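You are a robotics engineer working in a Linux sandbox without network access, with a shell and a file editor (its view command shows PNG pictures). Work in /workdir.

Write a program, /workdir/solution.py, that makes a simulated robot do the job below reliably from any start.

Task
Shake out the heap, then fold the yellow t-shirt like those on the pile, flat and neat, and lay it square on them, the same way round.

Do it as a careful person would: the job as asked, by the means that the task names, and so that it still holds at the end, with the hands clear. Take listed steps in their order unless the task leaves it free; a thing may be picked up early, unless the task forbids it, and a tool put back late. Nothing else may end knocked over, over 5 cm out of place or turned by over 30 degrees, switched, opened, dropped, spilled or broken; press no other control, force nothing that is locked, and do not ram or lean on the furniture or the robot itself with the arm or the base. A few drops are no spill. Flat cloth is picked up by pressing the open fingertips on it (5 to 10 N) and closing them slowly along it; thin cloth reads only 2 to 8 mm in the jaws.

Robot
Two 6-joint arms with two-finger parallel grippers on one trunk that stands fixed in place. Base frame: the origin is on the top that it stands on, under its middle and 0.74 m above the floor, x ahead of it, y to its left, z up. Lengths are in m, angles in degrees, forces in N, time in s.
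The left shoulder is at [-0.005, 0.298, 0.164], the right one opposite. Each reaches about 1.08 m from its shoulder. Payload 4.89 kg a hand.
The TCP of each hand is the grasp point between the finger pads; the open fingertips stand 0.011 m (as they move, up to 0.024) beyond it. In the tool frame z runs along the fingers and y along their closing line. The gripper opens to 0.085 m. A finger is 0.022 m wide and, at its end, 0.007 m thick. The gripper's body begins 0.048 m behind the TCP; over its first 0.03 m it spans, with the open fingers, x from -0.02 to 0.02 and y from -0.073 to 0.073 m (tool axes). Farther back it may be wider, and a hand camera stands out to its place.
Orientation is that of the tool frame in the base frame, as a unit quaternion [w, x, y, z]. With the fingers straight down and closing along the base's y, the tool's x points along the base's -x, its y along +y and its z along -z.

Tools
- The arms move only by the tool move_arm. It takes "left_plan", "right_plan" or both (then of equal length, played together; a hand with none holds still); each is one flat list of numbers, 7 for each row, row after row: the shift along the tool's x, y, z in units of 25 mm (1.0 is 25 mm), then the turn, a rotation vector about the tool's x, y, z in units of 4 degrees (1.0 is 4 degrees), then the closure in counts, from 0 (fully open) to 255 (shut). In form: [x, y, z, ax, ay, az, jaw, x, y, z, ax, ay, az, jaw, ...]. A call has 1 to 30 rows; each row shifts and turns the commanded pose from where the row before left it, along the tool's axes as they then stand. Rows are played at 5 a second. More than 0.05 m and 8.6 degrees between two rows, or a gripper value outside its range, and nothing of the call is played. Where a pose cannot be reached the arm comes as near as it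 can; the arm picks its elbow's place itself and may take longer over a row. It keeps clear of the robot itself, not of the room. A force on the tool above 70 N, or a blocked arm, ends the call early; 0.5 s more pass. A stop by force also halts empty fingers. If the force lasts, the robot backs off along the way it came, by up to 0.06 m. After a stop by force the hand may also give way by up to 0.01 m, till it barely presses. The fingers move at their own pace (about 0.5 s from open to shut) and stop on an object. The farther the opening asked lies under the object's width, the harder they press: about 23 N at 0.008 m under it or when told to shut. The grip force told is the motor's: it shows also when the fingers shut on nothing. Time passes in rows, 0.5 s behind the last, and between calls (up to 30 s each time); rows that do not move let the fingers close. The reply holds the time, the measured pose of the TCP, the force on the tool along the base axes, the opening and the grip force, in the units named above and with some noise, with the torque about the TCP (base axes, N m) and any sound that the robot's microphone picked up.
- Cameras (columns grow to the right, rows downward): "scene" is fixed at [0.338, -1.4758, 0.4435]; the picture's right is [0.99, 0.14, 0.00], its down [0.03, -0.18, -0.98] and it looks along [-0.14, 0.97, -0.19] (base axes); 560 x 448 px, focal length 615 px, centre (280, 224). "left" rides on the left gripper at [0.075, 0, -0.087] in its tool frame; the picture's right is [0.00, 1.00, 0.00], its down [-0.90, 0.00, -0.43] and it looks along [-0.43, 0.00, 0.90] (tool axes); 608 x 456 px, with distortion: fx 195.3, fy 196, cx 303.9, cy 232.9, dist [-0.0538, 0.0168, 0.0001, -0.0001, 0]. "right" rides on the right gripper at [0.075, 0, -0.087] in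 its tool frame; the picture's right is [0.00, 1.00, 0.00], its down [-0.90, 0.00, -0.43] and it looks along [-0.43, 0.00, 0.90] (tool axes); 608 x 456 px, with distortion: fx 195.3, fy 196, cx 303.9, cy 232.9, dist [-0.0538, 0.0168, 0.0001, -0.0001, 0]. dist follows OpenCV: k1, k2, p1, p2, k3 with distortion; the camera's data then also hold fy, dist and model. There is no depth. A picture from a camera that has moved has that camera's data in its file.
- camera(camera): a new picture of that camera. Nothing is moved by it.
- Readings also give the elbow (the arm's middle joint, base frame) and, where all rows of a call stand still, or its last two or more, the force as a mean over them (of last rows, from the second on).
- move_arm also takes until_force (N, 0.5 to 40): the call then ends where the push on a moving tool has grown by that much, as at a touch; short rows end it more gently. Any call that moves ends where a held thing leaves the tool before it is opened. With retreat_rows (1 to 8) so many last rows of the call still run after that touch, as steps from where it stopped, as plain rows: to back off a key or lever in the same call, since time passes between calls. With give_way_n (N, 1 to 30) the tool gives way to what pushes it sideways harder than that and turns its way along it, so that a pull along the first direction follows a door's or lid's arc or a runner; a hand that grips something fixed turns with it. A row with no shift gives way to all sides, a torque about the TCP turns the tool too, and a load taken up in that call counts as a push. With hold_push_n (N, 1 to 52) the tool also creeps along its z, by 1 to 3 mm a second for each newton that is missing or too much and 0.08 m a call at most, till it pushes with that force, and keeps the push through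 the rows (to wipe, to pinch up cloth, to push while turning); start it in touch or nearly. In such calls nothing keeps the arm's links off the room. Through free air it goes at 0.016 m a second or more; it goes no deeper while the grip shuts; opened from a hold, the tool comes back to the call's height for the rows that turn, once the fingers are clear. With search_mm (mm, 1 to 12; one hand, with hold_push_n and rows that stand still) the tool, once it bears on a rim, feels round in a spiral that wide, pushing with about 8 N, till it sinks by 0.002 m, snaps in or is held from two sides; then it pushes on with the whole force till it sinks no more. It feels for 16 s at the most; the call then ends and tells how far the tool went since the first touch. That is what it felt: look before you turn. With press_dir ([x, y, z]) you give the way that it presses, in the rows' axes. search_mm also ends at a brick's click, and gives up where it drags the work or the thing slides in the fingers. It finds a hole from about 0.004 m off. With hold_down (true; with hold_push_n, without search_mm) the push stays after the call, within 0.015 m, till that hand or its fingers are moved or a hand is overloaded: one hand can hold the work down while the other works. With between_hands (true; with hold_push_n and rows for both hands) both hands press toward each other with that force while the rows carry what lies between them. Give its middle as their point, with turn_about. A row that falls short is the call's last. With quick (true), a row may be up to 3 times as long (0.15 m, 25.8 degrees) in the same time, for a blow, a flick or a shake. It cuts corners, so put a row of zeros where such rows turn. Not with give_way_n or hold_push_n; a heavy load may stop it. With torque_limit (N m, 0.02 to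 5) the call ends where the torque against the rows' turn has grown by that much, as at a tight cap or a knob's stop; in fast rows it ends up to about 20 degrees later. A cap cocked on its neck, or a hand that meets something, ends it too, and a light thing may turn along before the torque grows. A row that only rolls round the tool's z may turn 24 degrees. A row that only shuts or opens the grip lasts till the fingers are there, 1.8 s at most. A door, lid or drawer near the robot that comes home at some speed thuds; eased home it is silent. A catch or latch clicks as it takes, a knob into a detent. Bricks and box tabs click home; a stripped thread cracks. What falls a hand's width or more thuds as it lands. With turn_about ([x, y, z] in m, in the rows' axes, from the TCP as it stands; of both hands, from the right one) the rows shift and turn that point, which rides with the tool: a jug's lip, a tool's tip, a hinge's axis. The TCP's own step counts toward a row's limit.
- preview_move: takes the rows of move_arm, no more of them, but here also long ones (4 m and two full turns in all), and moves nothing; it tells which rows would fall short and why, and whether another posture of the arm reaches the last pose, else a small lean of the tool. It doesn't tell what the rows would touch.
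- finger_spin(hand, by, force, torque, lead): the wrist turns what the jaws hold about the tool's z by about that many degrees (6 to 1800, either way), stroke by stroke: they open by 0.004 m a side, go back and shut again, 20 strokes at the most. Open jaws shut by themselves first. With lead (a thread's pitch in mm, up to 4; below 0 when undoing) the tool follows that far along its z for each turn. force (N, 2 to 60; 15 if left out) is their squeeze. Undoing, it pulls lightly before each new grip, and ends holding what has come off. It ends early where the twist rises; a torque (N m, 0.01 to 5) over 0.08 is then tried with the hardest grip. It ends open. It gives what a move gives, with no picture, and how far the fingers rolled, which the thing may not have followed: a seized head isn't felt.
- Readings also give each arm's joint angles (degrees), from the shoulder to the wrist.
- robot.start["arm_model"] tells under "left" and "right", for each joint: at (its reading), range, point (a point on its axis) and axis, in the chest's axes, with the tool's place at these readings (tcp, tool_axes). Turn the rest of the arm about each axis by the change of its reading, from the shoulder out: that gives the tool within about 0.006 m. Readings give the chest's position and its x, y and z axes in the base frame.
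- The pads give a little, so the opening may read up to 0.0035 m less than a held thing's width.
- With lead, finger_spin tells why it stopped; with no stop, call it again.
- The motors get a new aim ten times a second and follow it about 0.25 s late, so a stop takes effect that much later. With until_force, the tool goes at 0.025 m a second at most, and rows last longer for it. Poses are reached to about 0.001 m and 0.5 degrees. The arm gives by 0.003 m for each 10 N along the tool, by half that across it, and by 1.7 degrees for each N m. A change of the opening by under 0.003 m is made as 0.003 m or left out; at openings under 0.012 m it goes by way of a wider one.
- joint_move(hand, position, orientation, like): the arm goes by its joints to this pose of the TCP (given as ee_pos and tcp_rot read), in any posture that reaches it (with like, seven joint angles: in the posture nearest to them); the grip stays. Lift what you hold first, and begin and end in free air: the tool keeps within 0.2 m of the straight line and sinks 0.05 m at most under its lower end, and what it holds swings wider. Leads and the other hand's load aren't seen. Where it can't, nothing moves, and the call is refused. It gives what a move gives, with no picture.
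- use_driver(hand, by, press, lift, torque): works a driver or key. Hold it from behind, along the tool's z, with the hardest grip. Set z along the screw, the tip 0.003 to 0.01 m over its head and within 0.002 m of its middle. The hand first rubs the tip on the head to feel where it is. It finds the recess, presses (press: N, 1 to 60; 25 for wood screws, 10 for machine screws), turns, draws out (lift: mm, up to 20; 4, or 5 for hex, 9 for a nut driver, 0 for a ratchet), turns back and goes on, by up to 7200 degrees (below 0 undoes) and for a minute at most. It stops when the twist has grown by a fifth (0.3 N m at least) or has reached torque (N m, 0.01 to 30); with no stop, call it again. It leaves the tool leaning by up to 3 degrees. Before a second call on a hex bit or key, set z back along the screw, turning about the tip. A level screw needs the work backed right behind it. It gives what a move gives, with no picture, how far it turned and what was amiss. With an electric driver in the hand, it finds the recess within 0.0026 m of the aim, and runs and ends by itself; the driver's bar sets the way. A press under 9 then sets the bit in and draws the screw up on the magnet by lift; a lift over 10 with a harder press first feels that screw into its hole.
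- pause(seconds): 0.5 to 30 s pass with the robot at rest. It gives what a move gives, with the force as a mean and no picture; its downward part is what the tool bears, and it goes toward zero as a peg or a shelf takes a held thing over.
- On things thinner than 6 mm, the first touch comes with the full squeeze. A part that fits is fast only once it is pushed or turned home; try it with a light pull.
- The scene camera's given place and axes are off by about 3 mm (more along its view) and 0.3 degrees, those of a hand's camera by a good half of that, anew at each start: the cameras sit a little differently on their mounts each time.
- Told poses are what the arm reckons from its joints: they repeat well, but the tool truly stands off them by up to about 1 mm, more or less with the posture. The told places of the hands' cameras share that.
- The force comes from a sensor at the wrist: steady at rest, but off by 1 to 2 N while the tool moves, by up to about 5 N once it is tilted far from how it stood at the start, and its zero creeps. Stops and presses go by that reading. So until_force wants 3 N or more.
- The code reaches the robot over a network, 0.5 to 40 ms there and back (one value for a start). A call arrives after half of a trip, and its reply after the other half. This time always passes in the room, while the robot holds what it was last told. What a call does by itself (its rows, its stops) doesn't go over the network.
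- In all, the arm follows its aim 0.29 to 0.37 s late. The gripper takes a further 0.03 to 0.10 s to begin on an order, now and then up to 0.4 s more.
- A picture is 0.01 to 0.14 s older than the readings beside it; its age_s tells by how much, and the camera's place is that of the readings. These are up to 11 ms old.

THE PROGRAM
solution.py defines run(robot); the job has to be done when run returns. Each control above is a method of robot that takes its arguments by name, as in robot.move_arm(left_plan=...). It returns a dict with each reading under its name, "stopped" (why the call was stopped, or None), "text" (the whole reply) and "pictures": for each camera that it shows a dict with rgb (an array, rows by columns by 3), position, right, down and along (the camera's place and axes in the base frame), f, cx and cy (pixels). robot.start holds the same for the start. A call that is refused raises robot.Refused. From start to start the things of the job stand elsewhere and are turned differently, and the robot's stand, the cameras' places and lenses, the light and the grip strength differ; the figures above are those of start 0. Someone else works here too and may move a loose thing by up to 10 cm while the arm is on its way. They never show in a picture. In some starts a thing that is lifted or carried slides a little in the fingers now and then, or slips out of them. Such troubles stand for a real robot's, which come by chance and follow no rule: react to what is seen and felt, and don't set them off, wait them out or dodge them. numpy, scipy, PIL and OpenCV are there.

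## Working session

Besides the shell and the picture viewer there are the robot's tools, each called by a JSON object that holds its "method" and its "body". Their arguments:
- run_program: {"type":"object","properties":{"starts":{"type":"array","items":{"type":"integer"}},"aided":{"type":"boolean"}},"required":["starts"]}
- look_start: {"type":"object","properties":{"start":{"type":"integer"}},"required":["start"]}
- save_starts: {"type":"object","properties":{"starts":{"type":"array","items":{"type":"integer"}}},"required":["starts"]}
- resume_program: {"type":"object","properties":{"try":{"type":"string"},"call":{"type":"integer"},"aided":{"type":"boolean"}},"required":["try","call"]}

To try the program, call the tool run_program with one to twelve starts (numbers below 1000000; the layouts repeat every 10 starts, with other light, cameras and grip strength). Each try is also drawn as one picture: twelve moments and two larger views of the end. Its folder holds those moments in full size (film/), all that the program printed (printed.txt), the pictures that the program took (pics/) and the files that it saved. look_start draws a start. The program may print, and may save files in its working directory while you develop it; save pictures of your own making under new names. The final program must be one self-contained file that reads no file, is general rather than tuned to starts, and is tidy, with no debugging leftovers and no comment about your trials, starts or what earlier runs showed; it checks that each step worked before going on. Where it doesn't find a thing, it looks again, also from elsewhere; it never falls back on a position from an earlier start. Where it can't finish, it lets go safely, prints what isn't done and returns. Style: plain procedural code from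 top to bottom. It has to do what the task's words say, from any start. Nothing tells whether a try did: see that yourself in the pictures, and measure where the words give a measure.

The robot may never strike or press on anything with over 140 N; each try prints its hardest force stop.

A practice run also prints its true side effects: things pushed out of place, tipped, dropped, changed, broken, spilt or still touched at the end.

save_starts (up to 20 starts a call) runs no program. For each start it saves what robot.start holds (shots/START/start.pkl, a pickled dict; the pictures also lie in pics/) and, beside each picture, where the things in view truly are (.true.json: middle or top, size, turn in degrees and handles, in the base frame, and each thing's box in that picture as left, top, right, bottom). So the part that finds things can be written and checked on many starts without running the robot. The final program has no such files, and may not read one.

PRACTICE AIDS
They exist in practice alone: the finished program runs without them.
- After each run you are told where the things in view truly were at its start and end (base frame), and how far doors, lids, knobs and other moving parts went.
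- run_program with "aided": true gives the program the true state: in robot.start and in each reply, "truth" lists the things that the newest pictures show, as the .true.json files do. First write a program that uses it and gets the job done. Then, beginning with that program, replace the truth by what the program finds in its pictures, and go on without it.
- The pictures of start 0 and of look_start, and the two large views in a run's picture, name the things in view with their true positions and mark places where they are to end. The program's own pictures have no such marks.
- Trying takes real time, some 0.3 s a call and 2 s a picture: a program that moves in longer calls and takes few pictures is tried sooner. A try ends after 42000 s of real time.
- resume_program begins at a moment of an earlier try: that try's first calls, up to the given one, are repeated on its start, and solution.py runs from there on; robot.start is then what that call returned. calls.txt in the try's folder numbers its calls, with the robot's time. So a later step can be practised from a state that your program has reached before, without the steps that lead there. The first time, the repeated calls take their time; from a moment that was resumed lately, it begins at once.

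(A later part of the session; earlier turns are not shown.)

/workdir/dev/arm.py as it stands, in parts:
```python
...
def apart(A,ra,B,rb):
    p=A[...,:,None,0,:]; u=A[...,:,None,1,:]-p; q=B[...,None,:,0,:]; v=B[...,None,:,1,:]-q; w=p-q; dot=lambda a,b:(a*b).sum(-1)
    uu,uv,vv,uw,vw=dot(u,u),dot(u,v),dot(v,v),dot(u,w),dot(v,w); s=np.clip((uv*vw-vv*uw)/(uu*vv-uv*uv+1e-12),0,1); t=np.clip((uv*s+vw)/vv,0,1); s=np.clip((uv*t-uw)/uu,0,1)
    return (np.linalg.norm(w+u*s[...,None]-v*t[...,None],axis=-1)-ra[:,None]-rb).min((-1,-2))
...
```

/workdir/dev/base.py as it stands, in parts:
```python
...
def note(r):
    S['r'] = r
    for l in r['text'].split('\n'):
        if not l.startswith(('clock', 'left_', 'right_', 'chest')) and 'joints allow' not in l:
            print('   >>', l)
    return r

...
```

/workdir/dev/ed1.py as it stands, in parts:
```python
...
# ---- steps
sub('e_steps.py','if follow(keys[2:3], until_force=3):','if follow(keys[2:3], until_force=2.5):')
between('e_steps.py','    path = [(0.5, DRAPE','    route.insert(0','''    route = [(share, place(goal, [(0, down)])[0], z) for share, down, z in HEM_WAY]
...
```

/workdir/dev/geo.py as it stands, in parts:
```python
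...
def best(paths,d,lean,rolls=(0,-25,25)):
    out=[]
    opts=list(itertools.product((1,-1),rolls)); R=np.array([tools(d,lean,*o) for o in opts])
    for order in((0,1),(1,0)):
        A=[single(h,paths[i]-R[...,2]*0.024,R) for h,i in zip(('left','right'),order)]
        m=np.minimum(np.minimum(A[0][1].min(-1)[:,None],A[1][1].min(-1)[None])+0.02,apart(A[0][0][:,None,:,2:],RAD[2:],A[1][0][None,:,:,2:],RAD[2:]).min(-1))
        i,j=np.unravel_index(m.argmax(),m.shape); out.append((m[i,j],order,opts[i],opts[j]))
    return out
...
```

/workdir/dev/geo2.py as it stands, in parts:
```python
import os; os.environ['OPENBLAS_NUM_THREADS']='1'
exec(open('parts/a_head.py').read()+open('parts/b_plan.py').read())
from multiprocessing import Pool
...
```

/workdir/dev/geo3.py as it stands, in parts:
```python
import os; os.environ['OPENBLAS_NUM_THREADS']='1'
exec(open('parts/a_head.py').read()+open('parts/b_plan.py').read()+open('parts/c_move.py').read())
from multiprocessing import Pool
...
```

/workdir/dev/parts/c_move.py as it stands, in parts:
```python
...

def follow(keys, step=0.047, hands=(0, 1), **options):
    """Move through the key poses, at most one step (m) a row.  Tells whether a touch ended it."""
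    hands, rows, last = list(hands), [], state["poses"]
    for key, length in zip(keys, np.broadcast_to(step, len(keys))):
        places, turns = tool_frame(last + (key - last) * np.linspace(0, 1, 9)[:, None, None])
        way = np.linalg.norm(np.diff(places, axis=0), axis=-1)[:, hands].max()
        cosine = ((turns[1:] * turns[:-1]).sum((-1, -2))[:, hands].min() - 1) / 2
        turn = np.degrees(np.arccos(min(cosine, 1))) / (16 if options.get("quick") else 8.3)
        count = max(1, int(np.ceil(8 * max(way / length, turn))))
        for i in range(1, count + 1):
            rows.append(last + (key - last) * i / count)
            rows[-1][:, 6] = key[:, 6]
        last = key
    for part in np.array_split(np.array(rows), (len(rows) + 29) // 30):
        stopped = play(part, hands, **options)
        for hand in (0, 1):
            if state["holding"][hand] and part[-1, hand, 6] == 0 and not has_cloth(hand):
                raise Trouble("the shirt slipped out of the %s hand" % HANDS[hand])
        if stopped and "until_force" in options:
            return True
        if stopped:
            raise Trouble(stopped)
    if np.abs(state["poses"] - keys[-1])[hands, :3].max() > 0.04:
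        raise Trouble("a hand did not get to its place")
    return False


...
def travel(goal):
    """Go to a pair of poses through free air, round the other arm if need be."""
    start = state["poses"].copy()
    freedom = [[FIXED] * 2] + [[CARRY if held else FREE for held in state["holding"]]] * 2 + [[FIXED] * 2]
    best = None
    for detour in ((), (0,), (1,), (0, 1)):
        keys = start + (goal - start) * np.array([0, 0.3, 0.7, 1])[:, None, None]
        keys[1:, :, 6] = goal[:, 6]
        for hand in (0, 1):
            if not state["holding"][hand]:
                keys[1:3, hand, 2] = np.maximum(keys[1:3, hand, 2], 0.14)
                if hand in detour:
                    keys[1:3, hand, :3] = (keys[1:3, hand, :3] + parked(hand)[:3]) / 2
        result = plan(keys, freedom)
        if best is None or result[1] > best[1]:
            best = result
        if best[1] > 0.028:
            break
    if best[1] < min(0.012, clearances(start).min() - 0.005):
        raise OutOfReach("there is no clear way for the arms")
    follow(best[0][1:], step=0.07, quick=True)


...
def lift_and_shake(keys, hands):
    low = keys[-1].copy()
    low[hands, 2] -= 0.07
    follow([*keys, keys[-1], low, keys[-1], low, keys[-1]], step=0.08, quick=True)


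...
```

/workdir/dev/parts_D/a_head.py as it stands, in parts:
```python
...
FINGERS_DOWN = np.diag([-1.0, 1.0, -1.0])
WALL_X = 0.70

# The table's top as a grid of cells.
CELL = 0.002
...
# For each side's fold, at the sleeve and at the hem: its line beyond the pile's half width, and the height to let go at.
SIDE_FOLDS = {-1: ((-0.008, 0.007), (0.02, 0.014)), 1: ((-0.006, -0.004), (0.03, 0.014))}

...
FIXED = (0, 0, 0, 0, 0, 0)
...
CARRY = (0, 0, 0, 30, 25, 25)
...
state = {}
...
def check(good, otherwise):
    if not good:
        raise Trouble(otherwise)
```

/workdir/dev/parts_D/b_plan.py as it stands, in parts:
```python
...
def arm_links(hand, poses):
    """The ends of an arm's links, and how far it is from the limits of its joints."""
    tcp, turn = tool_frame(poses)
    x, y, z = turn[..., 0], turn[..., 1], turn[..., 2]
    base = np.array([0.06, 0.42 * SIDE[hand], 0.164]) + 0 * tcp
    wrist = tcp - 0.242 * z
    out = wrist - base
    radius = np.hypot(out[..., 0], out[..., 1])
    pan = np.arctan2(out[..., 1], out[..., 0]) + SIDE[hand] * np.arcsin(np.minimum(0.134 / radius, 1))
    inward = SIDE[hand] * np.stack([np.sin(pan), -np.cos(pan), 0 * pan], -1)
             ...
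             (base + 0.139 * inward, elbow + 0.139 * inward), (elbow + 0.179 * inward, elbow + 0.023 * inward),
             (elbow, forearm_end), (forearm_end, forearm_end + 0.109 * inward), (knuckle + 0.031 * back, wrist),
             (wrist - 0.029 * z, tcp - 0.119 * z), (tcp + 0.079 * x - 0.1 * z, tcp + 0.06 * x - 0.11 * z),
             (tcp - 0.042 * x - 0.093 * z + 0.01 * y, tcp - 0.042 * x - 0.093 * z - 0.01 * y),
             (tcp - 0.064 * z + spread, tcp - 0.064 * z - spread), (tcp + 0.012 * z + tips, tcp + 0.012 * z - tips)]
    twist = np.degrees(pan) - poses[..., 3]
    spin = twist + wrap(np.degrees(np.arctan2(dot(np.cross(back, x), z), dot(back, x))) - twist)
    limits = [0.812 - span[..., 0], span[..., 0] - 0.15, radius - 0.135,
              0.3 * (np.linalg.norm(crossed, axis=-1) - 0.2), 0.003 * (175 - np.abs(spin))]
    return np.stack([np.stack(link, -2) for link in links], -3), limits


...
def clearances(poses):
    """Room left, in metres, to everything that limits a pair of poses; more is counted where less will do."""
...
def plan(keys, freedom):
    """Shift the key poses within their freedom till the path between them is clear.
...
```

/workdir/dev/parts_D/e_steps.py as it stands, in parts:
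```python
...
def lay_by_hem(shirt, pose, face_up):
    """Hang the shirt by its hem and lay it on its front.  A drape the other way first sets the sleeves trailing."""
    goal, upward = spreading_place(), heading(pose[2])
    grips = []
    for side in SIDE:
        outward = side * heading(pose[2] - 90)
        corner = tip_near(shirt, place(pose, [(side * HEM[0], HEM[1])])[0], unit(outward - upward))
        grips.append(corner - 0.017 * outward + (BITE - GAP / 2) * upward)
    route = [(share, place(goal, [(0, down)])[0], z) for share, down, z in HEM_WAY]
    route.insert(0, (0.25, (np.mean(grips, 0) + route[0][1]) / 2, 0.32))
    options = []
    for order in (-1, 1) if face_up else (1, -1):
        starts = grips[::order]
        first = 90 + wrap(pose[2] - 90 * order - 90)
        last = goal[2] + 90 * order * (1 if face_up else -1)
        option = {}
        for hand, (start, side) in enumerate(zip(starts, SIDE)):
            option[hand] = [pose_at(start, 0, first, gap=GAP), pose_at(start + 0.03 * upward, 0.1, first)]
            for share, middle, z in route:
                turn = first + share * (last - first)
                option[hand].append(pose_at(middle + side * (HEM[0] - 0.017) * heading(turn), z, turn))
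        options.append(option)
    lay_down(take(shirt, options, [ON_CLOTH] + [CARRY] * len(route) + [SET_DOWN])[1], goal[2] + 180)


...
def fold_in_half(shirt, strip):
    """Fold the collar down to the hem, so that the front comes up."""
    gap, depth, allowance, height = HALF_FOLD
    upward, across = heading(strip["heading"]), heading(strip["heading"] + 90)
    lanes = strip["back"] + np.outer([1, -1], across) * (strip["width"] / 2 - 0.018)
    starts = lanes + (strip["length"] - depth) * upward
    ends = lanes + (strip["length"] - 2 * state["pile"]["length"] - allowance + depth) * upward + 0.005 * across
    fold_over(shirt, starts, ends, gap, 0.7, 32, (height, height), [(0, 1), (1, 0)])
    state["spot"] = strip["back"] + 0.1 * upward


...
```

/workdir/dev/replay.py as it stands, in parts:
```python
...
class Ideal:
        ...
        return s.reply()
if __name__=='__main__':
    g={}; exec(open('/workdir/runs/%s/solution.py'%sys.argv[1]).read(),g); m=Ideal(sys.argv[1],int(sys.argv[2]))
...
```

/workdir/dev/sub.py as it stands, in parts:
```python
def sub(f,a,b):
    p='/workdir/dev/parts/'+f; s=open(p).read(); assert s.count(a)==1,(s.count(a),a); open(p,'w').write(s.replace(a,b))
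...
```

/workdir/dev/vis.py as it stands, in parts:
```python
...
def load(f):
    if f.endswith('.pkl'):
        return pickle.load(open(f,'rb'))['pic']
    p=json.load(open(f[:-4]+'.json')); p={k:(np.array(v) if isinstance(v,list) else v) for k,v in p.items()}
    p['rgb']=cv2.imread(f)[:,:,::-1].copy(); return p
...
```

```bash
cd /workdir/runs; for d in $(ls | cut -c1-3 | sort -u); do n=$(ls -d ${d}_* | wc -l); f=$(ls -d ${d}_* | head -1); echo "$d n=$n $f $(tail -n 1 $f/trace.txt 2>/dev/null | cut -c1-30) | $(tail -n 1 $f/calls.txt)"; done; nproc; cat ../dev/z_a.py; sed -n 1,200p ../dev/mock.py | head -120
```

```text
002 n=1 002_start0  | 2 1.9 s camera
003 n=1 003_start0  | 10 9.6 s camera
004 n=2 004_start2  | 14 15.6 s camera
005 n=4 005_start2  | 15 21.2 s camera
006 n=12 006_start12  | 79 134.6 s pause
007 n=12 007_start24  | 226 258.3 s camera
008 n=6 008_start36  | 1176 38.9 s preview_move
009 n=6 009_start36  | 78 80.7 s camera
010 n=1 010_start39  | 24 32.0 s pause
011 n=12 011_start24  | 28 34.1 s camera
012 n=12 012_start42  405.4 10868 #370 end | 370 407.8 s camera
013 n=10 013_start20   51.0   251 #40  end | 40 51.5 s camera
014 n=12 014_start54  333.3 10252 #264 end | 264 333.8 s camera
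015 n=10 015_start20   79.1   249 #68  end | 68 79.3 s camera
016 n=12 016_start66  174.7  3767 #141 end | 141 175.0 s camera
017 n=12 017_start78  | 149 372.1 s camera
2


# ================================================================ practice settings (not part of the program)
SPREAD_HOURS, FOLD_HOURS = 3.3, 4.6
def variant(number): return {}
"""Mock robot on the offline cloth."""
import os; os.environ['OPENBLAS_NUM_THREADS']='1'; os.environ['OMP_NUM_THREADS']='1'
import sys, pickle, time, numpy as np, cv2
cv2.setNumThreads(1)
from scipy.spatial.transform import Rotation as Rot
from cloth import Cloth
import rend, vis
ST=pickle.load(open('/workdir/shots/0/start.pkl','rb')); AM=ST['arm_model']; IDX=[0,1,3,4,5,6]; HANDS=('left','right')
def rotm(v):
    a=np.sqrt(v@v)
    if a<1e-9: return np.eye(3)
    x,y,z=v/a; K=np.array([[0,-z,y],[z,0,-x],[-y,x,0]]); return np.eye(3)+np.sin(a)*K+(1-np.cos(a))*K@K
def rotv(R):
    v=np.array([R[2,1]-R[1,2],R[0,2]-R[2,0],R[1,0]-R[0,1]])/2; s=np.sqrt(v@v); return v*(np.arctan2(s,(np.trace(R)-1)/2)/s if s>1e-9 else 1)
MD={h:(np.array(AM[h]['point'])[IDX]+[0,0,0.164],np.array(AM[h]['axis'])[IDX],np.array(AM[h]['at'])[IDX],np.array(AM[h]['tcp'])+[0,0,0.164],Rot.from_matrix(np.array(AM[h]['tool_axes']).T).as_matrix(),np.array(AM[h]['range'])[IDX]) for h in HANDS}
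def fk(h,q):
    Pn,Ax,at,tcp,T,_=MD[h]; R=np.eye(3); t=np.zeros(3); pts=[]; axs=[]
    for p,a,d in zip(Pn,Ax,np.radians(q-at)):
        pts.append(R@p+t); axs.append(R@a); r=rotm(a/np.sqrt(a@a)*d); t=R@(p-r@p)+t; R=R@r
    return R@tcp+t,R@T,np.array(pts),np.array(axs)
def ik(h,p,R,q):
    q=q.copy(); rg=MD[h][5]
    for _ in range(15):
        P,RR,pts,axs=fk(h,q); e=np.r_[p-P,0.3*rotv(R@RR.T)]
        if e@e<4e-8: break
        J=np.r_[np.cross(axs,P-pts).T,0.3*axs.T]; dq=np.degrees(J.T@np.linalg.solve(J@J.T+1e-4*np.eye(6),e)); q=np.clip(q+dq*min(1,15/np.abs(dq).max()),rg[:,0],rg[:,1])
    return q,np.sqrt(e@e)
def tip(g): return np.sqrt(0.0568**2-(g/2-0.0054)**2)-0.0325
def body(h,q,gap):
    p,R,J,A=fk(h,q); n=(J[1]-J[0])/np.linalg.norm(J[1]-J[0]); x,y,z=R.T; el=J[2]+n*0.131; G=(170,170,172); K=(35,35,37)
    C=[('base',J[0]*[1,1,0],J[0]+[0,0,0.02],0.068,K),('shoulder',J[0],J[1]+n*0.01,0.062,K),('upper',J[1],el,0.055,G),('elbow',el+n*0.01,J[2],0.06,K),('fore',J[2],J[3],0.042,G),('w1',J[3]-n*0.01,J[4],0.043,K),
       ('w2',J[4],J[5],0.043,K),('w3',J[5]-z*0.01,p-z*0.115,0.043,K),('cam',p+x*0.075-z*0.095,p+x*0.05-z*0.12,0.02,K)]
    for sg in(1,-1): C+=[('link',p-z*0.09+y*sg*0.025,p-z*0.045+y*sg*(0.022+gap*0.45),0.018,K),('finger',p-z*0.04+y*sg*(gap/2+0.012),p+z*(tip(gap)-0.008)+y*sg*(gap/2+0.004),0.008,K)]
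    return C
MAST=[('mast',np.array([-0.01,-0.02,0.1]),np.array([-0.19,-0.02,0.9]),0.016,(40,50,70)),('foot',np.array([-0.0,0.01,0.0]),np.array([-0.0,0.01,0.03]),0.042,(90,90,90)),('bracket',np.array([-0.07,-0.0,0.115]),np.array([0.015,-0.0,0.115]),0.035,(30,30,40))]
TT=np.linspace(0,1,9)[:,None]
def clear(A,B):
    a=np.array([c[1]+(c[2]-c[1])*TT for c in A]); p=np.array([c[1] for c in B]); d=np.array([c[2] for c in B])-p
    w=a[:,:,None]-p; t=np.clip((w*d).sum(-1)/(d*d).sum(-1),0,1); D=np.linalg.norm(w-t[...,None]*d,axis=-1).min(1)-np.array([c[3] for c in A])[:,None]-np.array([c[3] for c in B]); i,j=np.unravel_index(D.argmin(),D.shape)
    return D[i,j],A[i][0],B[j][0]
class Hand:
    def __init__(s,h):
        s.h=h; s.q=MD[h][2].copy(); s.p,s.R=fk(h,s.q)[:2]; s.f1=[s.p.copy(),s.R.copy()]; s.f2=[s.p.copy(),s.R.copy()]; s.cmd=[s.p.copy(),s.R.copy()]; s.gap=s.want=0.085; s.drop(); s.F=np.zeros(3)
    def drop(s): s.tri=[]; s.w=[]; s.loc=[]; s.fing=[]; s.goal=[]; s.armed=set(); s.shut=False; s.nl={1:0,-1:0}
    def targets(s):
        if not s.tri: return np.zeros((0,3))
        f=np.array(s.fing)[:,None]; return s.p+(np.array(s.loc)+np.abs(f)*[0,0,tip(s.gap)]+f*[0,s.gap/2,0])@s.R.T
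class Refused(Exception): pass
def heap(cl,seed):
    f='/tmp/heap_%d_%d.npy'%(cl.N,seed)
    if not os.path.exists(f):
        rs=np.random.RandomState(seed); cl.flat(0.3,0,0,rs.choice([1,-1]))
        for rep in range(2):
            t=[]
            while not len(t): _,t,w=cl.cast(cl.X[rs.randint(cl.N)]+[0.002,0.001,1],np.array([0,0,-1.]))
            t,w=t[:2],w[:2]; p=(cl.X[cl.F[t]]*w[...,None]).sum(1)
            for d,T in [((0,0,0.42),1.0)]+[((*rs.randn(2)*0.035,-0.085),0.25) for _ in range(4)]:
                for i in range(int(T/0.02)): q=p+np.array(d)*0.02/T; cl.step(0.02,(t,w,p,q)); p=q
            cl.step(0.8)
        np.save(f,cl.X-np.r_[cl.X[:,:2].mean(0),0])
    return np.load(f)
class Mock:
    Refused=Refused; free=False
    def __init__(s,seed=0,cl=None,state=None,slip=0.0,**kw):
        s.rs=rs=np.random.RandomState(seed); s.cl=cl=cl or Cloth(**kw); s.H={h:Hand(h) for h in HANDS}; s.t=0.; s.awake=0.; s.film=[]; s.filming=0; s.warn={}; s.slip=slip; s.nextfilm=0; s.view=None
        s.pile=(rs.uniform(0.09,0.155),rs.uniform(0.17,0.21),rs.uniform(-21,21))
        if state is None: cl.set(heap(cl,seed)@rotm(np.array([0,0,rs.uniform(0,6.3)])).T+[rs.uniform(0.14,0.19),rs.uniform(-0.21,-0.18),0])
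        elif not isinstance(state,str): cl.set(state)
        cl.pile(*s.pile); s.camerr={h:(rs.randn(3)*0.001,rotm(rs.randn(3)*0.002)) for h in HANDS}; s.cast=np.exp(rs.randn(3)*0.05+rs.randn()*0.12)
        s.start=s.reply(); s.start['arm_model']=AM; s.start['pictures']={h:s.picture(h) for h in HANDS}
    def say(s,k,v):
        if k not in s.warn or s.t-s.warn[k]>5: print('      !! t=%.1f'%s.t,k,v)
        s.warn[k]=s.t
    def reply(s,stopped=None):
        r={'stopped':stopped,'text':'clock','clock':round(s.t,1),'pictures':{}}
        for h,H in s.H.items():
            q=Rot.from_matrix(H.R).as_quat(); r[h+'_ee_pos']=np.round(H.p,4).tolist(); r[h+'_tcp_rot']=[q[3],*q[:3]]
            r[h+'_opening']=round(max(0.002,0.0009*(H.nl[1]+H.nl[-1])) if H.shut and H.tri else H.gap,4); r[h+'_grip_force']=20. if H.want<0.002 else 0.; r[h+'_contact_force']=np.round(H.F,1).tolist()
            r[h+'_joint angles']=np.insert(H.q,2,0).round(1).tolist()
        return r
    def support(s,p):
        x,y,a=s.pile; c,n=np.cos(np.radians(a)),np.sin(np.radians(a)); d=p[:2]-[x,y]
        return 0.042 if abs(d@[c,n])<0.105 and abs(d@[-n,c])<0.086 else 0.0
    def grip(s,H,dt):
        cl=s.cl; x,y,z=H.R.T; cl_up=None
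        if (H.want>H.gap+0.002 or H.shut and H.want>0.012) and H.tri:
            H.drop(); cl.still=0; near=np.linalg.norm(cl.X-H.p,axis=1)<0.09; O=[o for o in s.H.values() if o.tri]
            for _ in range(25): cl.V[near]=0; cl.step(cl.dt,(O[0].tri,O[0].w,O[0].targets(),O[0].targets()) if O else None)
            cl.V[near]=0
        if H.want>H.gap: H.gap=min(H.want,H.gap+0.17*dt); H.armed=set(); H.shut=False; return
        if H.shut or H.want>=H.gap: return
        if (H.p+z*tip(H.gap))[2]<cl.X[:,2].max()+0.01 and np.abs(cl.X-H.p).max(1).min()<0.07:
            for sg in(1,-1):
                for ox in(-0.007,0.007):
                    if (sg,ox) in H.armed: continue
                    o=H.p+z*tip(H.gap)+y*sg*H.gap/2+x*ox; t,k,w=cl.cast(o,np.array([0,0,-1.])); m=(t>-0.045)&(t<0.012+0.002*len(t))
                    if m.any() and t[m].min()<0.002:
                        H.armed.add((sg,ox)); H.nl[sg]=max(H.nl[sg],m.sum())
                        for i,(a,b,c) in enumerate(zip(t[m],k[m],w[m])): H.tri.append(b); H.w.append(c); H.fing.append(sg); H.loc.append(np.array([ox,0,0])+H.R.T@[0,0,-a]); H.goal.append(np.array([ox,0,0])+H.R.T@[0,0,min(-a,-t[m].max()+(m.sum()-1-i)*cl.D*1.1)])
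        H.loc=[a+(b-a)*0.25 for a,b in zip(H.loc,H.goal)]
        n=max(H.nl.values()); stop=max(H.want,min(0.03,2*n*cl.D*0.9)); H.gap=max(min(stop,H.gap),H.gap-0.17*dt)
        L=(cl.X-H.p)@H.R; cl.e['ACC'][(np.abs(L[:,0])<0.025)&(np.abs(L[:,1])<H.gap/2+0.002)&(np.abs(L[:,2])<0.04),:3]=z*cl.g*8*bool(H.tri)+[0,0,cl.g]
        if H.gap<=stop+1e-6 and H.want<0.003:
            H.shut=True
            for ox in(-0.007,0.007):
                for dz in(0.006,0.012,0.02):
                    loc=np.array([ox,0,tip(H.gap)-dz]); t,k,w=cl.cast(H.p+H.R@loc,y)
                    for a,b,c in zip(t,k,w):
                        if abs(a)<H.gap/2+0.005: H.tri.append(b); H.w.append(c); H.fing.append(0); H.loc.append(loc+[0,a,0])
    def tick(s,dt=0.02):
        cl=s.cl; old=[]; moving=False; cl.e['ACC'][:,:3]=[0,0,cl.g]
        for H in s.H.values():
            a=H.targets(); k=1-np.exp(-dt/0.1); p0=H.p.copy(); g0=H.gap
            for f,g in((H.f1,H.cmd),(H.f2,H.f1)): f[0]=f[0]+(g[0]-f[0])*k; f[1]=f[1]@rotm(rotv(f[1].T@g[1])*k)
            H.p,H.R=H.f2[0].copy(),H.f2[1]; H.F=np.zeros(3); z=H.R[:,2]; pen=0
            for sg in(1,-1):
                o=H.p+z*tip(H.gap)+H.R[:,1]*sg*(H.gap/2+0.003); o[2]-=abs(H.R[2,0])*0.011; fl=s.support(o)
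                if o[2]<fl+0.03 and not H.tri: fl+=0.0009*len(cl.cast(o,np.array([0,0,-1.]))[0])
                pen=max(pen,fl-o[2])
            if pen>0: H.p[2]+=pen; H.F[2]=pen*3300
```

```bash
cd /workdir/dev; python - <<'E'
s=open('fuzz.py').read()
s=s.replace("    m=Ideal(g,d['reply']);","""    if 'reply' not in d:
        d['reply']={}
        for i,h in enumerate(H):
            q=mock.MD[h][2].copy(); p0=np.array([*mock.fk(h,q)[0],0,0,0,d['poses'][i,6]])
            for t in np.linspace(0,1,20): p,R=g['tool_frame'](p0+t*(d['poses'][i]-p0)); q,e=mock.ik(h,p,R,q)
            if e>0.002: return None
            x,y,z,w=Rot.from_matrix(R).as_quat(); d['reply'].update({h+'_ee_pos':p,h+'_tcp_rot':[w,x,y,z],h+'_opening':max(0.004,d['poses'][i,6]),h+'_joint angles':np.insert(q,2,0)})
    m=Ideal(g,d['reply']);""")
open('fuzz.py','w').write(s)
E
time python fuzz.py parts_E 0 700 2>&1 | cut -c1-260
```

```text
649 Counter({('draw_out',): 286, ('lay_between',): 160, ('lay_by_hem',): 99, ('fold_over',): 86, ('stack',): 18})
   255 ('ok', ('draw_out',)) [7, 8, 9, 12, 13]
   143 ('ok', ('lay_between',)) [0, 1, 2, 4, 10]
   99 ('ok', ('lay_by_hem',)) [3, 6, 14, 28, 30]
   86 ('ok', ('fold_over',)) [18, 20, 26, 27, 32]
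   27 ('the hands cannot get there [let_go]', ('draw_out',)) [5, 47, 55, 71, 74]
   18 ('ok', ('stack',)) [53, 73, 123, 135, 138]
   15 ('the hands cannot get there []', ('lay_between',)) [43, 66, 124, 240, 287]
   4 ('there is no clear way for the arms []', ('draw_out',)) [114, 393, 529, 626]
   2 ('there is no clear way for the arms []', ('lay_between',)) [692, 697]
-dq     p5 -24.446 | -52.403 #494 draw_out | -36.746 #80 look/travel | -35.980 #317 look/travel | -33.933 #204 lay_between
-ik     p5 -0.000 | -0.000 #0 lay_between | -0.000 #1 lay_between | -0.000 #2 lay_between/let_go | -0.000 #3 lay_by_hem
-lean   p5 -40.000 | -147.199 #494 draw_out | -61.816 #250 draw_out/travel | -54.169 #264 lay_between | -53.221 #468 draw_out/travel
-roll   p5 -53.405 | -99.656 #494 draw_out/lift_and_shake | -84.546 #115 draw_out/lift_and_shake | -82.519 #342 draw_out/lift_and_shake | -77.266 #267 draw_out/lift_and_shake
arms    p5 0.024 | 0.012 #99 lay_between/travel | 0.013 #399 lay_between/travel | 0.013 #471 lay_between/travel | 0.013 #342 draw_out/pinch
far     p5 0.032 | 0.019 #664 draw_out/travel | 0.020 #263 lay_by_hem/travel | 0.020 #198 lay_by_hem/travel | 0.021 #326 lay_by_hem/travel
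mast    p5 0.030 | 0.004 #181 lay_between/lift_and_shake | 0.004 #543 lay_between/lift_and_shake | 0.004 #179 lay_between/lift_and_shake | 0.007 #176 lay_between/lift_and_shake
near    p5 0.034 | 0.029 #264 lay_between/pinch | 0.030 #463 fold_over/pinch | 0.031 #322 fold_over/pinch | 0.032 #40 fold_over/pinch
q5      p5 0.684 | 0.206 #494 draw_out | 0.325 #267 draw_out/lift_and_shake | 0.393 #331 draw_out/lift_and_shake | 0.406 #468 draw_out/travel
radius  p5 0.044 | 0.032 #653 stack | 0.033 #181 lay_between/lift_and_shake | 0.034 #458 stack | 0.034 #543 lay_between
self    p5 0.047 | 0.028 #688 stack/let_go | 0.028 #490 stack/let_go | 0.028 #632 stack/let_go | 0.033 #135 stack
sing    p5 0.145 | 0.002 #494 draw_out | 0.038 #267 draw_out/lift_and_shake | 0.058 #331 draw_out/lift_and_shake | 0.062 #468 draw_out/travel
spin    p5 0.038 | 0.032 #171 lay_between | 0.033 #497 lay_between | 0.034 #198 lay_by_hem | 0.034 #332 lay_between/travel
table   p5 0.057 | 0.035 #322 fold_over | 0.035 #40 fold_over | 0.035 #569 fold_over | 0.051 #605 fold_over
wall    p5 0.033 | 0.022 #283 fold_over/pinch | 0.023 #295 fold_over/travel | 0.023 #505 fold_over/travel | 0.025 #245 lay_by_hem/travel
real	7m24.942s
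user	14m27.990s
sys	0m6.702s
```

```bash
cd /workdir/dev; python - <<'E'
import pickle,numpy as np,collections
res=[r for r in pickle.load(open('/tmp/fuzz_parts_E_0.pkl','rb')) if r]
for r in res:
    if r['end']!='ok': print(r['seed'],r['f'],r['steps'],r['end'][:30])
print()
for r in sorted(res,key=lambda r:r['worst'].get('mast',(1,))[0])[:22]: print(r['seed'],r['f'],r['worst']['mast'])
for r in sorted(res,key=lambda r:r['worst'].get('arms',(1,))[0])[:22]: print(r['seed'],r['f'],r['worst']['arms'])
E
```

```text
5 016_start72/log_019_look_right.pkl ['draw_out'] the hands cannot get there [le
43 016_start66/log_019_look_right.pkl ['lay_between'] the hands cannot get there []
47 016_start77/log_019_look_right.pkl ['draw_out'] the hands cannot get there [le
55 014_start61/log_019_look_right.pkl ['draw_out'] the hands cannot get there [le
66 016_start67/log_019_look_right.pkl ['lay_between'] the hands cannot get there []
71 012_start47/log_025_look_right.pkl ['draw_out'] the hands cannot get there [le
74 012_start46/log_025_look_right.pkl ['draw_out'] the hands cannot get there [le
90 014_start57/log_019_look_right.pkl ['draw_out'] the hands cannot get there [le
91 014_start56/log_019_look_right.pkl ['draw_out'] the hands cannot get there [le
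114 014_start61/log_004_look_left.pkl ['draw_out'] there is no clear way for the 
124 012_start50/log_025_look_right.pkl ['lay_between'] the hands cannot get there []
126 012_start42/log_025_look_right.pkl ['draw_out'] the hands cannot get there [le
213 012_start42/log_025_look_right.pkl ['draw_out'] the hands cannot get there [le
216 012_start53/log_025_look_right.pkl ['draw_out'] the hands cannot get there [le
240 014_start61/log_019_look_right.pkl ['lay_between'] the hands cannot get there []
266 012_start53/log_025_look_right.pkl ['draw_out'] the hands cannot get there [le
273 012_start51/log_025_look_right.pkl ['draw_out'] the hands cannot get there [le
274 016_start69/log_019_look_right.pkl ['draw_out'] the hands cannot get there [le
287 012_start49/log_025_look_right.pkl ['lay_between'] the hands cannot get there []
313 014_start57/log_019_look_right.pkl ['draw_out'] the hands cannot get there [le
351 012_start47/log_025_look_right.pkl ['lay_between'] the hands cannot get there []
355 014_start59/log_019_look_right.pkl ['lay_between'] the hands cannot get there []
374 014_start61/log_019_look_right.pkl ['draw_out'] the hands cannot get there [le
385 012_start46/log_025_look_right.pkl ['lay_between'] the hands cannot get there []
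389 012_start42/log_025_look_right.pkl ['draw_out'] the hands cannot get there [le
391 016_start76/log_019_look_right.pkl ['lay_between'] the hands cannot get there []
393 012_start52/log_004_look_left.pkl ['draw_out'] there is no clear way for the 
409 012_start43/log_025_look_right.pkl ['draw_out'] the hands cannot get there [le
414 012_start50/log_025_look_right.pkl ['draw_out'] the hands cannot get there [le
417 016_start70/log_019_look_right.pkl ['draw_out'] the hands cannot get there [le
430 012_start49/log_025_look_right.pkl ['lay_between'] the hands cannot get there []
456 014_start63/log_019_look_right.pkl ['lay_between'] the hands cannot get there []
475 014_start63/log_019_look_right.pkl ['draw_out'] the hands cannot get there [le
513 016_start75/log_019_look_right.pkl ['lay_between'] the hands cannot get there []
529 012_start52/log_004_look_left.pkl ['draw_out'] there is no clear way for the 
545 012_start44/log_025_look_right.pkl ['draw_out'] the hands cannot get there [le
549 012_start53/log_025_look_right.pkl ['draw_out'] the hands cannot get there [le
552 016_start66/log_019_look_right.pkl ['lay_between'] the hands cannot get there []
571 016_start70/log_019_look_right.pkl ['draw_out'] the hands cannot get there [le
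586 014_start63/log_019_look_right.pkl ['draw_out'] the hands cannot get there [le
604 014_start61/log_019_look_right.pkl ['lay_between'] the hands cannot get there []
626 016_start70/log_004_look_left.pkl ['draw_out'] there is no clear way for the 
641 014_start55/log_019_look_right.pkl ['draw_out'] the hands cannot get there [le
649 012_start49/log_025_look_right.pkl ['lay_between'] the hands cannot get there []
677 016_start77/log_019_look_right.pkl ['draw_out'] the hands cannot get there [le
689 014_start60/log_019_look_right.pkl ['draw_out'] the hands cannot get there [le
692 012_start49/log_025_look_right.pkl ['lay_between'] there is no clear way for the 
697 016_start75/log_019_look_right.pkl ['lay_between'] there is no clear way for the 

181 016_start70/log_062_look_left.pkl (0.0036, 'lay_between/lift_and_shake')
543 012_start46/log_078_look_left.pkl (0.0038, 'lay_between/lift_and_shake')
179 012_start43/log_276_look_left.pkl (0.0045, 'lay_between/lift_and_shake')
176 014_start62/log_119_look_left.pkl (0.0067, 'lay_between/lift_and_shake')
399 014_start57/log_157_look_left.pkl (0.0068, 'lay_between/lift_and_shake')
365 016_start67/log_062_look_left.pkl (0.0073, 'lay_between/lift_and_shake')
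99 014_start56/log_144_look_left.pkl (0.0082, 'lay_between/lift_and_shake')
357 012_start43/log_226_look_left.pkl (0.0083, 'lay_between/lift_and_shake')
658 014_start56/log_144_look_left.pkl (0.0085, 'lay_between/lift_and_shake')
579 012_start52/log_244_look_left.pkl (0.0089, 'lay_between/lift_and_shake')
610 014_start56/log_144_look_left.pkl (0.0095, 'lay_between/lift_and_shake')
471 016_start74/log_062_look_left.pkl (0.0099, 'lay_between/lift_and_shake')
439 012_start43/log_130_look_left.pkl (0.0101, 'lay_between/lift_and_shake')
489 012_start53/log_188_look_left.pkl (0.0117, 'lay_between/lift_and_shake')
572 012_start43/log_130_look_left.pkl (0.0121, 'lay_between/lift_and_shake')
249 012_start43/log_204_look_left.pkl (0.0135, 'lay_between/lift_and_shake')
421 012_start43/log_174_look_left.pkl (0.0139, 'lay_between/lift_and_shake')
143 012_start43/log_130_look_left.pkl (0.0142, 'lay_between/lift_and_shake')
524 012_start43/log_204_look_left.pkl (0.0143, 'lay_between/lift_and_shake')
497 012_start52/log_170_look_left.pkl (0.0189, 'lay_between/lift_and_shake')
171 012_start43/log_245_look_right.pkl (0.0196, 'lay_between/lift_and_shake')
61 012_start43/log_108_look_left.pkl (0.0203, 'lay_between/lift_and_shake')
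99 014_start56/log_144_look_left.pkl (0.0123, 'lay_between/travel')
399 014_start57/log_157_look_left.pkl (0.0131, 'lay_between/travel')
471 016_start74/log_062_look_left.pkl (0.0131, 'lay_between/travel')
342 012_start53/log_004_look_left.pkl (0.0134, 'draw_out/pinch')
115 012_start45/log_004_look_left.pkl (0.0135, 'draw_out/pinch')
402 016_start77/log_004_look_left.pkl (0.0149, 'draw_out/pinch')
253 016_start73/log_004_look_left.pkl (0.015, 'draw_out/travel')
671 014_start60/log_102_look_left.pkl (0.0153, 'draw_out/travel')
610 014_start56/log_144_look_left.pkl (0.0159, 'lay_between/travel')
217 012_start46/log_025_look_right.pkl (0.0162, 'draw_out/travel')
249 012_start43/log_204_look_left.pkl (0.0163, 'lay_between/travel')
528 016_start66/log_004_look_left.pkl (0.0168, 'draw_out/pinch')
109 014_start62/log_119_look_left.pkl (0.0175, 'lay_between/travel')
34 016_start76/log_004_look_left.pkl (0.019, 'draw_out/pinch')
489 012_start53/log_188_look_left.pkl (0.0195, 'lay_between/travel')
357 012_start43/log_226_look_left.pkl (0.0196, 'lay_between/travel')
7 014_start54/log_019_look_right.pkl (0.0198, 'draw_out/travel')
130 014_start56/log_019_look_right.pkl (0.0205, 'draw_out/travel')
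104 012_start49/log_004_look_left.pkl (0.0211, 'draw_out/pinch')
365 016_start67/log_062_look_left.pkl (0.0211, 'lay_between/travel')
236 016_start69/log_004_look_left.pkl (0.0212, 'draw_out/pinch')
477 016_start76/log_004_look_left.pkl (0.022, 'draw_out/travel')
```

```bash
cd /workdir/dev; sed -i 's/out.append((d\[.f.\],i<3))/out.append((d["f"],i<2))/' fuzz.py; cat > t41.py <<'E'
import fuzz,sys,numpy as np,builtins
src=open('fuzz.py').read().replace("m.note('-roll'","[print(m.where,r[0,:6],r[1,:6],'%.3f'%cc.min(),cc.argmin(),'sp %.3f'%g['spacing'](r)) for r,cc in zip(rows,g['clearances'](rows)) if 'lay_between' in m.where and 'let_go' not in m.where and (cc.min()<0.03)]; m.note('-roll'")
g={'__name__':'x'}; exec(src,g)
for s in sys.argv[2:]: print(g['one']((sys.argv[1],int(s)))['f'])
E
python t41.py parts_E 181 399 2>&1 | cut -c1-200
```

```text
lay_between/travel [ 0.379 -0.142  0.08  19.129  0.    -8.935] [ 0.633  0.124  0.08  37.327  0.    -6.117] 0.024 25 sp 0.367
lay_between/pinch [ 0.379 -0.142  0.046 19.129 -0.    -8.935] [ 0.633  0.124  0.046 37.327 -0.    -6.117] 0.030 16 sp 0.367
lay_between/pinch [ 0.379 -0.142  0.013 19.129  0.    -8.935] [ 0.633  0.124  0.012 37.327  0.    -6.117] 0.030 16 sp 0.367
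lay_between/pinch [ 0.379 -0.142  0.007 19.129  0.    -8.935] [ 0.633  0.124  0.006 37.327  0.    -6.117] 0.030 16 sp 0.367
lay_between/pinch [ 0.379 -0.142  0.001 19.129  0.    -8.935] [ 0.633  0.124  0.    37.327  0.    -6.117] 0.030 16 sp 0.367
lay_between/pinch [ 0.379 -0.142  0.001 19.129  0.    -8.935] [ 0.633  0.124  0.    37.327  0.    -6.117] 0.030 16 sp 0.367
lay_between [   0.329    0.181    0.43  -101.369    1.554  -30.731] [   0.251   -0.261    0.43  -124.221  -11.083   23.414] 0.030 14 sp 0.449
lay_between/lift_and_shake [   0.336    0.221    0.36  -101.369    1.554  -30.731] [   0.244   -0.301    0.36  -124.221  -11.083   23.414] 0.004 14 sp 0.530
lay_between/lift_and_shake [   0.336    0.221    0.36  -101.369    1.554  -30.731] [   0.244   -0.301    0.36  -124.221  -11.083   23.414] 0.004 14 sp 0.530
016_start70/log_062_look_left.pkl
lay_between/travel [  0.351  -0.159   0.08   34.441   0.    -11.416] [ 0.506  0.158  0.08  83.444  0.     1.768] 0.013 23 sp 0.353
lay_between/pinch [  0.351  -0.159   0.047  34.441  -0.    -11.416] [ 0.506  0.158  0.046 83.444  0.     1.768] 0.018 23 sp 0.353
lay_between/pinch [  0.351  -0.159   0.013  34.441   0.    -11.416] [ 0.506  0.158  0.011 83.444  0.     1.768] 0.022 23 sp 0.353
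lay_between/pinch [  0.351  -0.159   0.007  34.441   0.    -11.416] [ 0.506  0.158  0.005 83.444  0.     1.768] 0.023 23 sp 0.353
lay_between/pinch [  0.351  -0.159   0.001  34.441   0.    -11.416] [ 0.506  0.158 -0.001 83.444  0.     1.768] 0.024 23 sp 0.353
lay_between/pinch [  0.351  -0.159   0.001  34.441   0.    -11.416] [ 0.506  0.158 -0.001 83.444  0.     1.768] 0.024 23 sp 0.353
lay_between/pinch [  0.351  -0.159   0.001  34.441   0.    -11.416] [ 0.506  0.158 -0.001 83.444  0.     1.768] 0.024 23 sp 0.353
lay_between/pinch [  0.351  -0.159   0.001  34.441   0.    -11.416] [ 0.506  0.158 -0.001 83.444  0.     1.768] 0.024 23 sp 0.353
lay_between/lift_and_shake [  0.336   0.221   0.36  -96.564   6.994 -25.673] [   0.244   -0.301    0.36  -102.318   -5.476   25.152] 0.007 14 sp 0.530
lay_between/lift_and_shake [  0.336   0.221   0.36  -96.564   6.994 -25.673] [   0.244   -0.301    0.36  -102.318   -5.476   25.152] 0.007 14 sp 0.530
014_start57/log_157_look_left.pkl
```

```bash
cd /workdir/dev; python - <<'E'
from sub import sub
sub('b_plan.py','''              0.3 * (np.linalg.norm(crossed, axis=-1) - 0.2), 0.003 * (175 - np.abs(spin))]''',
'''              0.3 * (np.linalg.norm(crossed, axis=-1) - 0.2), 0.003 * (175 - np.abs(spin)),
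              0.003 * (MOST_ROLL - np.abs(poses[..., 5]))]''')
sub('b_plan.py','''"""The ends of an arm's links, and how far it is from the limits of its joints."""''','''"""The ends of an arm's links, and how far it is from the limits of its joints and of its roll."""''')
sub('a_head.py','''WALL_X = 0.70
''','''WALL_X = 0.70
MOST_ROLL = 82  # At 90 degrees of roll, yaw and lean can no longer be told apart.
''')
sub('c_move.py','''        last = key
    for part in''','''        last = key
    check(leaves_room(clearances(np.array(rows)).min(), 0.005), "the way of the arms is not clear")
    for part in''')
sub('c_move.py','''    if best[1] < min(0.012, clearances(start).min() - 0.005):
''','''    if not leaves_room(best[1], 0.012):
''')
sub('c_move.py','''def follow(keys''','''def leaves_room(room, enough):
    """Whether a way with this clearance has enough, or at least about as much as the arms have now."""
    return room >= min(enough, clearances(state["poses"]).min() - 0.005)


def follow(keys''')
sub('c_move.py','''    follow([*keys, keys[-1], low, keys[-1], low, keys[-1]], step=0.08, quick=True)''',
'''    keys = [state["poses"], *keys, keys[-1], low, keys[-1], low, keys[-1]]
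    freedom = [[CARRY if key is low and hand in hands else FIXED for hand in (0, 1)] for key in keys]
    follow(plan(keys, freedom)[0][1:], step=0.08, quick=True)''')
sub('a_head.py','{-1: ((-0.008, 0.007), (0.02, 0.014)), 1: ((-0.006, -0.004), (0.03, 0.014))}','{-1: ((-0.001, 0.012), (0.02, 0.014)), 1: ((-0.012, -0.01), (0.03, 0.014))}')
sub('e_steps.py',' * upward + 0.005 * across\n',' * upward\n')
E
./build.sh; rm /tmp/fuzz_states.pkl; python replay.py 017_start84 11 10 | cut -c1-150 | sed -n '11p;17,20p'; sed -i 's#open(./workdir/runs/%s/solution.py.%sys.argv\[1\])#open("/workdir/solution.py")#' replay.py; echo new; python replay.py 017_start84 11 10 | cut -c1-170; (time python fuzz.py parts 0 700) 2>&1 | cut -c1-260
```

```text
1188 ../solution.py
10 11 [  0.449  -0.15    0.565 -76.928  -1.101 -90.302   0.   ] q [ 26.   9.  99. 198.  38.   0.] knuckle [0.406 0.132 0.463] fore [0.453 0.23  0.463]
11 1 [  0.449  -0.139   0.553  95.124 171.076 -88.087   0.   ] q [ 20.  17.  92. 205.  17.   6.] knuckle [0.487 0.145 0.445] fore [0.524 0.248 0.445] 
11 2 [  0.449  -0.128   0.542  87.175 163.252 -86.476   0.   ] q [ 18.  36.  45. 284.   4. 112.] knuckle [0.634 0.117 0.565] fore [0.668 0.22  0.565] 
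11 3 [  0.449  -0.118   0.53   79.226 155.429 -84.865   0.   ] q [ 18.  39.  35. 328.  18. 163.] knuckle [0.636 0.114 0.605] fore [0.671 0.217 0.605] 
11 4 [  0.449  -0.107   0.519  71.278 147.605 -83.254   0.   ] q [ 20.  62.  -6. 315.  32. 167.] knuckle [0.682 0.076 0.59 ] fore [0.72  0.178 0.59 ] 
new
10 1 [   0.205   -0.135    0.072 -122.171    0.       0.       0.   ] q [ 62.  19. 106. 125.  90. -60.] knuckle [ 0.18  -0.035  0.339] fore [0.276 0.017 0.339] sing 1.00 
10 2 [   0.205   -0.135    0.15  -122.171    0.       0.       0.   ] q [ 62.  14. 101. 114.  90. -60.] knuckle [ 0.18  -0.035  0.416] fore [0.276 0.017 0.416] sing 1.00 
10 3 [   0.24    -0.137    0.209 -117.575    0.      -7.143    0.   ] q [ 56.  10.  97. 111.  84. -61.] knuckle [ 0.22  -0.011  0.467] fore [0.311 0.05  0.467] sing 0.99 
10 4 [   0.275   -0.139    0.269 -112.98     0.     -14.286    0.   ] q [ 50.   7.  93. 107.  77. -62.] knuckle [0.257 0.014 0.515] fore [0.34  0.083 0.515] sing 0.98 roo
10 5 [   0.31    -0.141    0.328 -108.384    0.     -21.429    0.   ] q [ 45.   5.  89. 104.  71. -62.] knuckle [0.289 0.038 0.558] fore [0.366 0.115 0.558] sing 0.95 roo
10 6 [   0.345   -0.144    0.387 -103.788    0.     -28.571    0.   ] q [ 40.   5.  84. 102.  65. -61.] knuckle [0.317 0.062 0.597] fore [0.387 0.145 0.597] sing 0.90 roo
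10 7 [  0.38   -0.146   0.446 -99.192   0.    -35.714   0.   ] q [ 36.   5.  79. 101.  58. -58.] knuckle [0.342 0.083 0.632] fore [0.406 0.172 0.632] sing 0.85 room 0.130
10 8 [  0.415  -0.148   0.506 -94.596   0.    -42.857   0.   ] q [ 32.   6.  73. 102.  53. -55.] knuckle [0.365 0.102 0.662] fore [0.422 0.195 0.662] sing 0.80 room 0.117
10 9 [  0.45   -0.15    0.565 -90.      0.    -50.      0.   ] q [ 29.   7.  68. 105.  48. -50.] knuckle [0.386 0.117 0.686] fore [0.438 0.213 0.686] sing 0.74 room 0.096
10 10 [  0.45   -0.15    0.565 -90.      0.    -50.      0.   ] q [ 29.   7.  68. 105.  48. -50.] knuckle [0.386 0.117 0.686] fore [0.438 0.213 0.686] sing 0.74 room 0.09
10 11 [  0.45   -0.15    0.495 -90.      0.    -50.      0.   ] q [ 29.   5.  80. 115.  48. -50.] knuckle [0.386 0.117 0.616] fore [0.438 0.213 0.616] sing 0.74 room 0.09
10 12 [  0.45   -0.15    0.565 -90.      0.    -50.      0.   ] q [ 29.   7.  68. 105.  48. -50.] knuckle [0.386 0.117 0.686] fore [0.438 0.213 0.686] sing 0.74 room 0.09
10 13 [  0.45   -0.15    0.495 -90.      0.    -50.      0.   ] q [ 29.   5.  80. 115.  48. -50.] knuckle [0.386 0.117 0.616] fore [0.438 0.213 0.616] sing 0.74 room 0.09
10 14 [  0.45   -0.15    0.565 -90.      0.    -50.      0.   ] q [ 29.   7.  68. 105.  48. -50.] knuckle [0.386 0.117 0.686] fore [0.438 0.213 0.686] sing 0.74 room 0.09
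11 1 [  0.45   -0.108   0.521 -90.     -0.    -45.      0.   ] q [ 26.   3.  75. 102.  51. -55.] knuckle [0.379 0.143 0.669] fore [0.427 0.24  0.669] sing 0.77 room 0.111
11 2 [  0.45   -0.067   0.477 -90.     -0.    -40.      0.   ] q [ 23.   0.  81. 100.  54. -60.] knuckle [0.373 0.165 0.649] fore [0.416 0.265 0.649] sing 0.81 room 0.126
11 3 [  0.45   -0.025   0.433 -90.     -0.    -35.      0.   ] q [ 21.  -3.  87.  99.  58. -65.] knuckle [0.368 0.186 0.626] fore [0.407 0.287 0.626] sing 0.84 room 0.130
11 4 [  0.45    0.017   0.388 -90.     -0.    -30.      0.   ] q [ 18.  -5.  93.  98.  62. -69.] knuckle [0.364 0.204 0.601] fore [0.399 0.308 0.601] sing 0.88 room 0.130
11 5 [  0.45    0.058   0.344 -90.     -0.    -25.      0.   ] q [ 16.  -6.  98.  99.  66. -73.] knuckle [0.361 0.222 0.573] fore [0.391 0.327 0.573] sing 0.91 room 0.130
11 6 [  0.45   0.1    0.3  -90.     0.   -20.     0.  ] q [ 13.  -8. 104. 101.  71. -76.] knuckle [0.359 0.238 0.542] fore [0.384 0.344 0.542] sing 0.94 room 0.130 9
11 7 [  0.45    0.143   0.261 -90.      0.    -18.571   0.   ] q [  8. -10. 111. 104.  72. -81.] knuckle [0.355 0.267 0.508] fore [0.371 0.375 0.508] sing 0.95 room 0.130
11 8 [  0.45    0.186   0.221 -90.      0.    -17.143   0.   ] q [  3. -11. 117. 107.  73. -87.] knuckle [0.352 0.295 0.474] fore [0.358 0.403 0.474] sing 0.96 room 0.130
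11 9 [  0.45    0.229   0.182 -90.      0.    -15.714   0.   ] q [ -2. -11. 122. 111.  74. -92.] knuckle [0.349 0.322 0.439] fore [0.345 0.431 0.439] sing 0.96 room 0.130
11 10 [  0.45    0.271   0.143 -90.      0.    -14.286   0.   ] q [ -8. -10. 127. 115.  76. -98.] knuckle [0.348 0.349 0.404] fore [0.333 0.457 0.404] sing 0.97 room 0.13
11 11 [  0.45    0.314   0.104 -90.      0.    -12.857   0.   ] q [ -13.   -8.  131.  121.   77. -103.] knuckle [0.347 0.375 0.368] fore [0.322 0.481 0.368] sing 0.98 roo
11 12 [  0.45    0.357   0.064 -90.      0.    -11.429   0.   ] q [ -19.   -4.  135.  127.   79. -109.] knuckle [0.347 0.402 0.331] fore [0.313 0.505 0.331] sing 0.98 roo
11 13 [  0.45    0.4     0.025 -90.      0.    -10.      0.   ] q [ -24.    1.  138.  135.   81. -114.] knuckle [0.349 0.429 0.294] fore [0.305 0.528 0.294] sing 0.99 roo
685 Counter({('draw_out',): 359, ('lay_between',): 128, ('lay_by_hem',): 102, ('fold_over',): 80, ('stack',): 16})
   354 ('ok', ('draw_out',)) [1, 5, 7, 8, 9]
   128 ('ok', ('lay_between',)) [2, 4, 13, 26, 37]
   102 ('ok', ('lay_by_hem',)) [0, 14, 23, 28, 32]
   79 ('ok', ('fold_over',)) [6, 24, 27, 29, 40]
   16 ('ok', ('stack',)) [3, 42, 61, 81, 119]
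   5 ('there is no clear way for the arms []', ('draw_out',)) [11, 214, 495, 529, 571]
   1 ('the way of the arms is not clear [fold_over/pinch]', ('fold_over',)) [420]
-dq     p5 -25.265 | -49.918 #348 draw_out/lift_and_shake | -41.147 #290 draw_out/lift_and_shake | -39.614 #523 draw_out/lift_and_shake | -38.281 #104 draw_out/lift_and_shake
-ik     p5 -0.000 | -0.000 #1 draw_out/travel | -0.000 #2 lay_between/let_go | -0.000 #3 stack | -0.000 #4 lay_between/let_go
-lean   p5 -40.000 | -42.555 #388 fold_over | -40.975 #139 fold_over | -40.909 #40 fold_over | -40.577 #327 fold_over
-roll   p5 -58.121 | -70.619 #358 draw_out/lift_and_shake | -70.424 #352 lay_by_hem/lift_and_shake | -70.388 #542 draw_out/lift_and_shake | -70.371 #362 draw_out/lift_and_shake
arms    p5 0.025 | 0.011 #139 fold_over | 0.011 #327 fold_over | 0.013 #517 fold_over | 0.013 #296 lay_between/travel
far     p5 0.032 | 0.017 #610 draw_out/travel | 0.017 #395 lay_between/travel | 0.020 #579 lay_between/travel | 0.021 #257 lay_by_hem/travel
mast    p5 0.034 | 0.018 #345 lay_between | 0.018 #365 lay_between | 0.020 #504 lay_between | 0.024 #477 draw_out/pinch
near    p5 0.034 | 0.032 #139 fold_over/pinch | 0.032 #395 lay_between/pinch | 0.032 #352 lay_by_hem/pinch | 0.033 #322 fold_over/pinch
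q5      p5 0.675 | 0.353 #369 draw_out/lift_and_shake | 0.354 #296 lay_between | 0.401 #104 draw_out/lift_and_shake | 0.422 #348 draw_out/lift_and_shake
radius  p5 0.044 | 0.031 #395 lay_between/lift_and_shake | 0.034 #345 lay_between | 0.034 #365 lay_between | 0.034 #316 lay_between
roll    p5 0.072 | 0.034 #358 draw_out/lift_and_shake | 0.035 #352 lay_by_hem/lift_and_shake | 0.035 #542 draw_out/lift_and_shake | 0.035 #225 draw_out/lift_and_shake
self    p5 0.046 | 0.028 #392 stack/let_go | 0.028 #408 stack/let_go | 0.028 #3 stack/let_go | 0.028 #335 stack/let_go
sing    p5 0.143 | 0.046 #369 draw_out/lift_and_shake | 0.046 #296 lay_between | 0.060 #104 draw_out/lift_and_shake | 0.067 #348 draw_out/lift_and_shake
spin    p5 0.058 | 0.034 #579 lay_between/pinch | 0.034 #32 lay_by_hem | 0.034 #395 lay_between/pinch | 0.034 #365 lay_between/pinch
table   p5 0.061 | 0.035 #139 fold_over | 0.035 #327 fold_over | 0.035 #322 fold_over | 0.035 #680 fold_over
wall    p5 0.034 | 0.023 #664 fold_over/travel | 0.025 #669 fold_over/pinch | 0.025 #53 fold_over/pinch | 0.027 #388 fold_over/pinch

real	8m52.944s
user	17m15.019s
sys	0m8.221s
```

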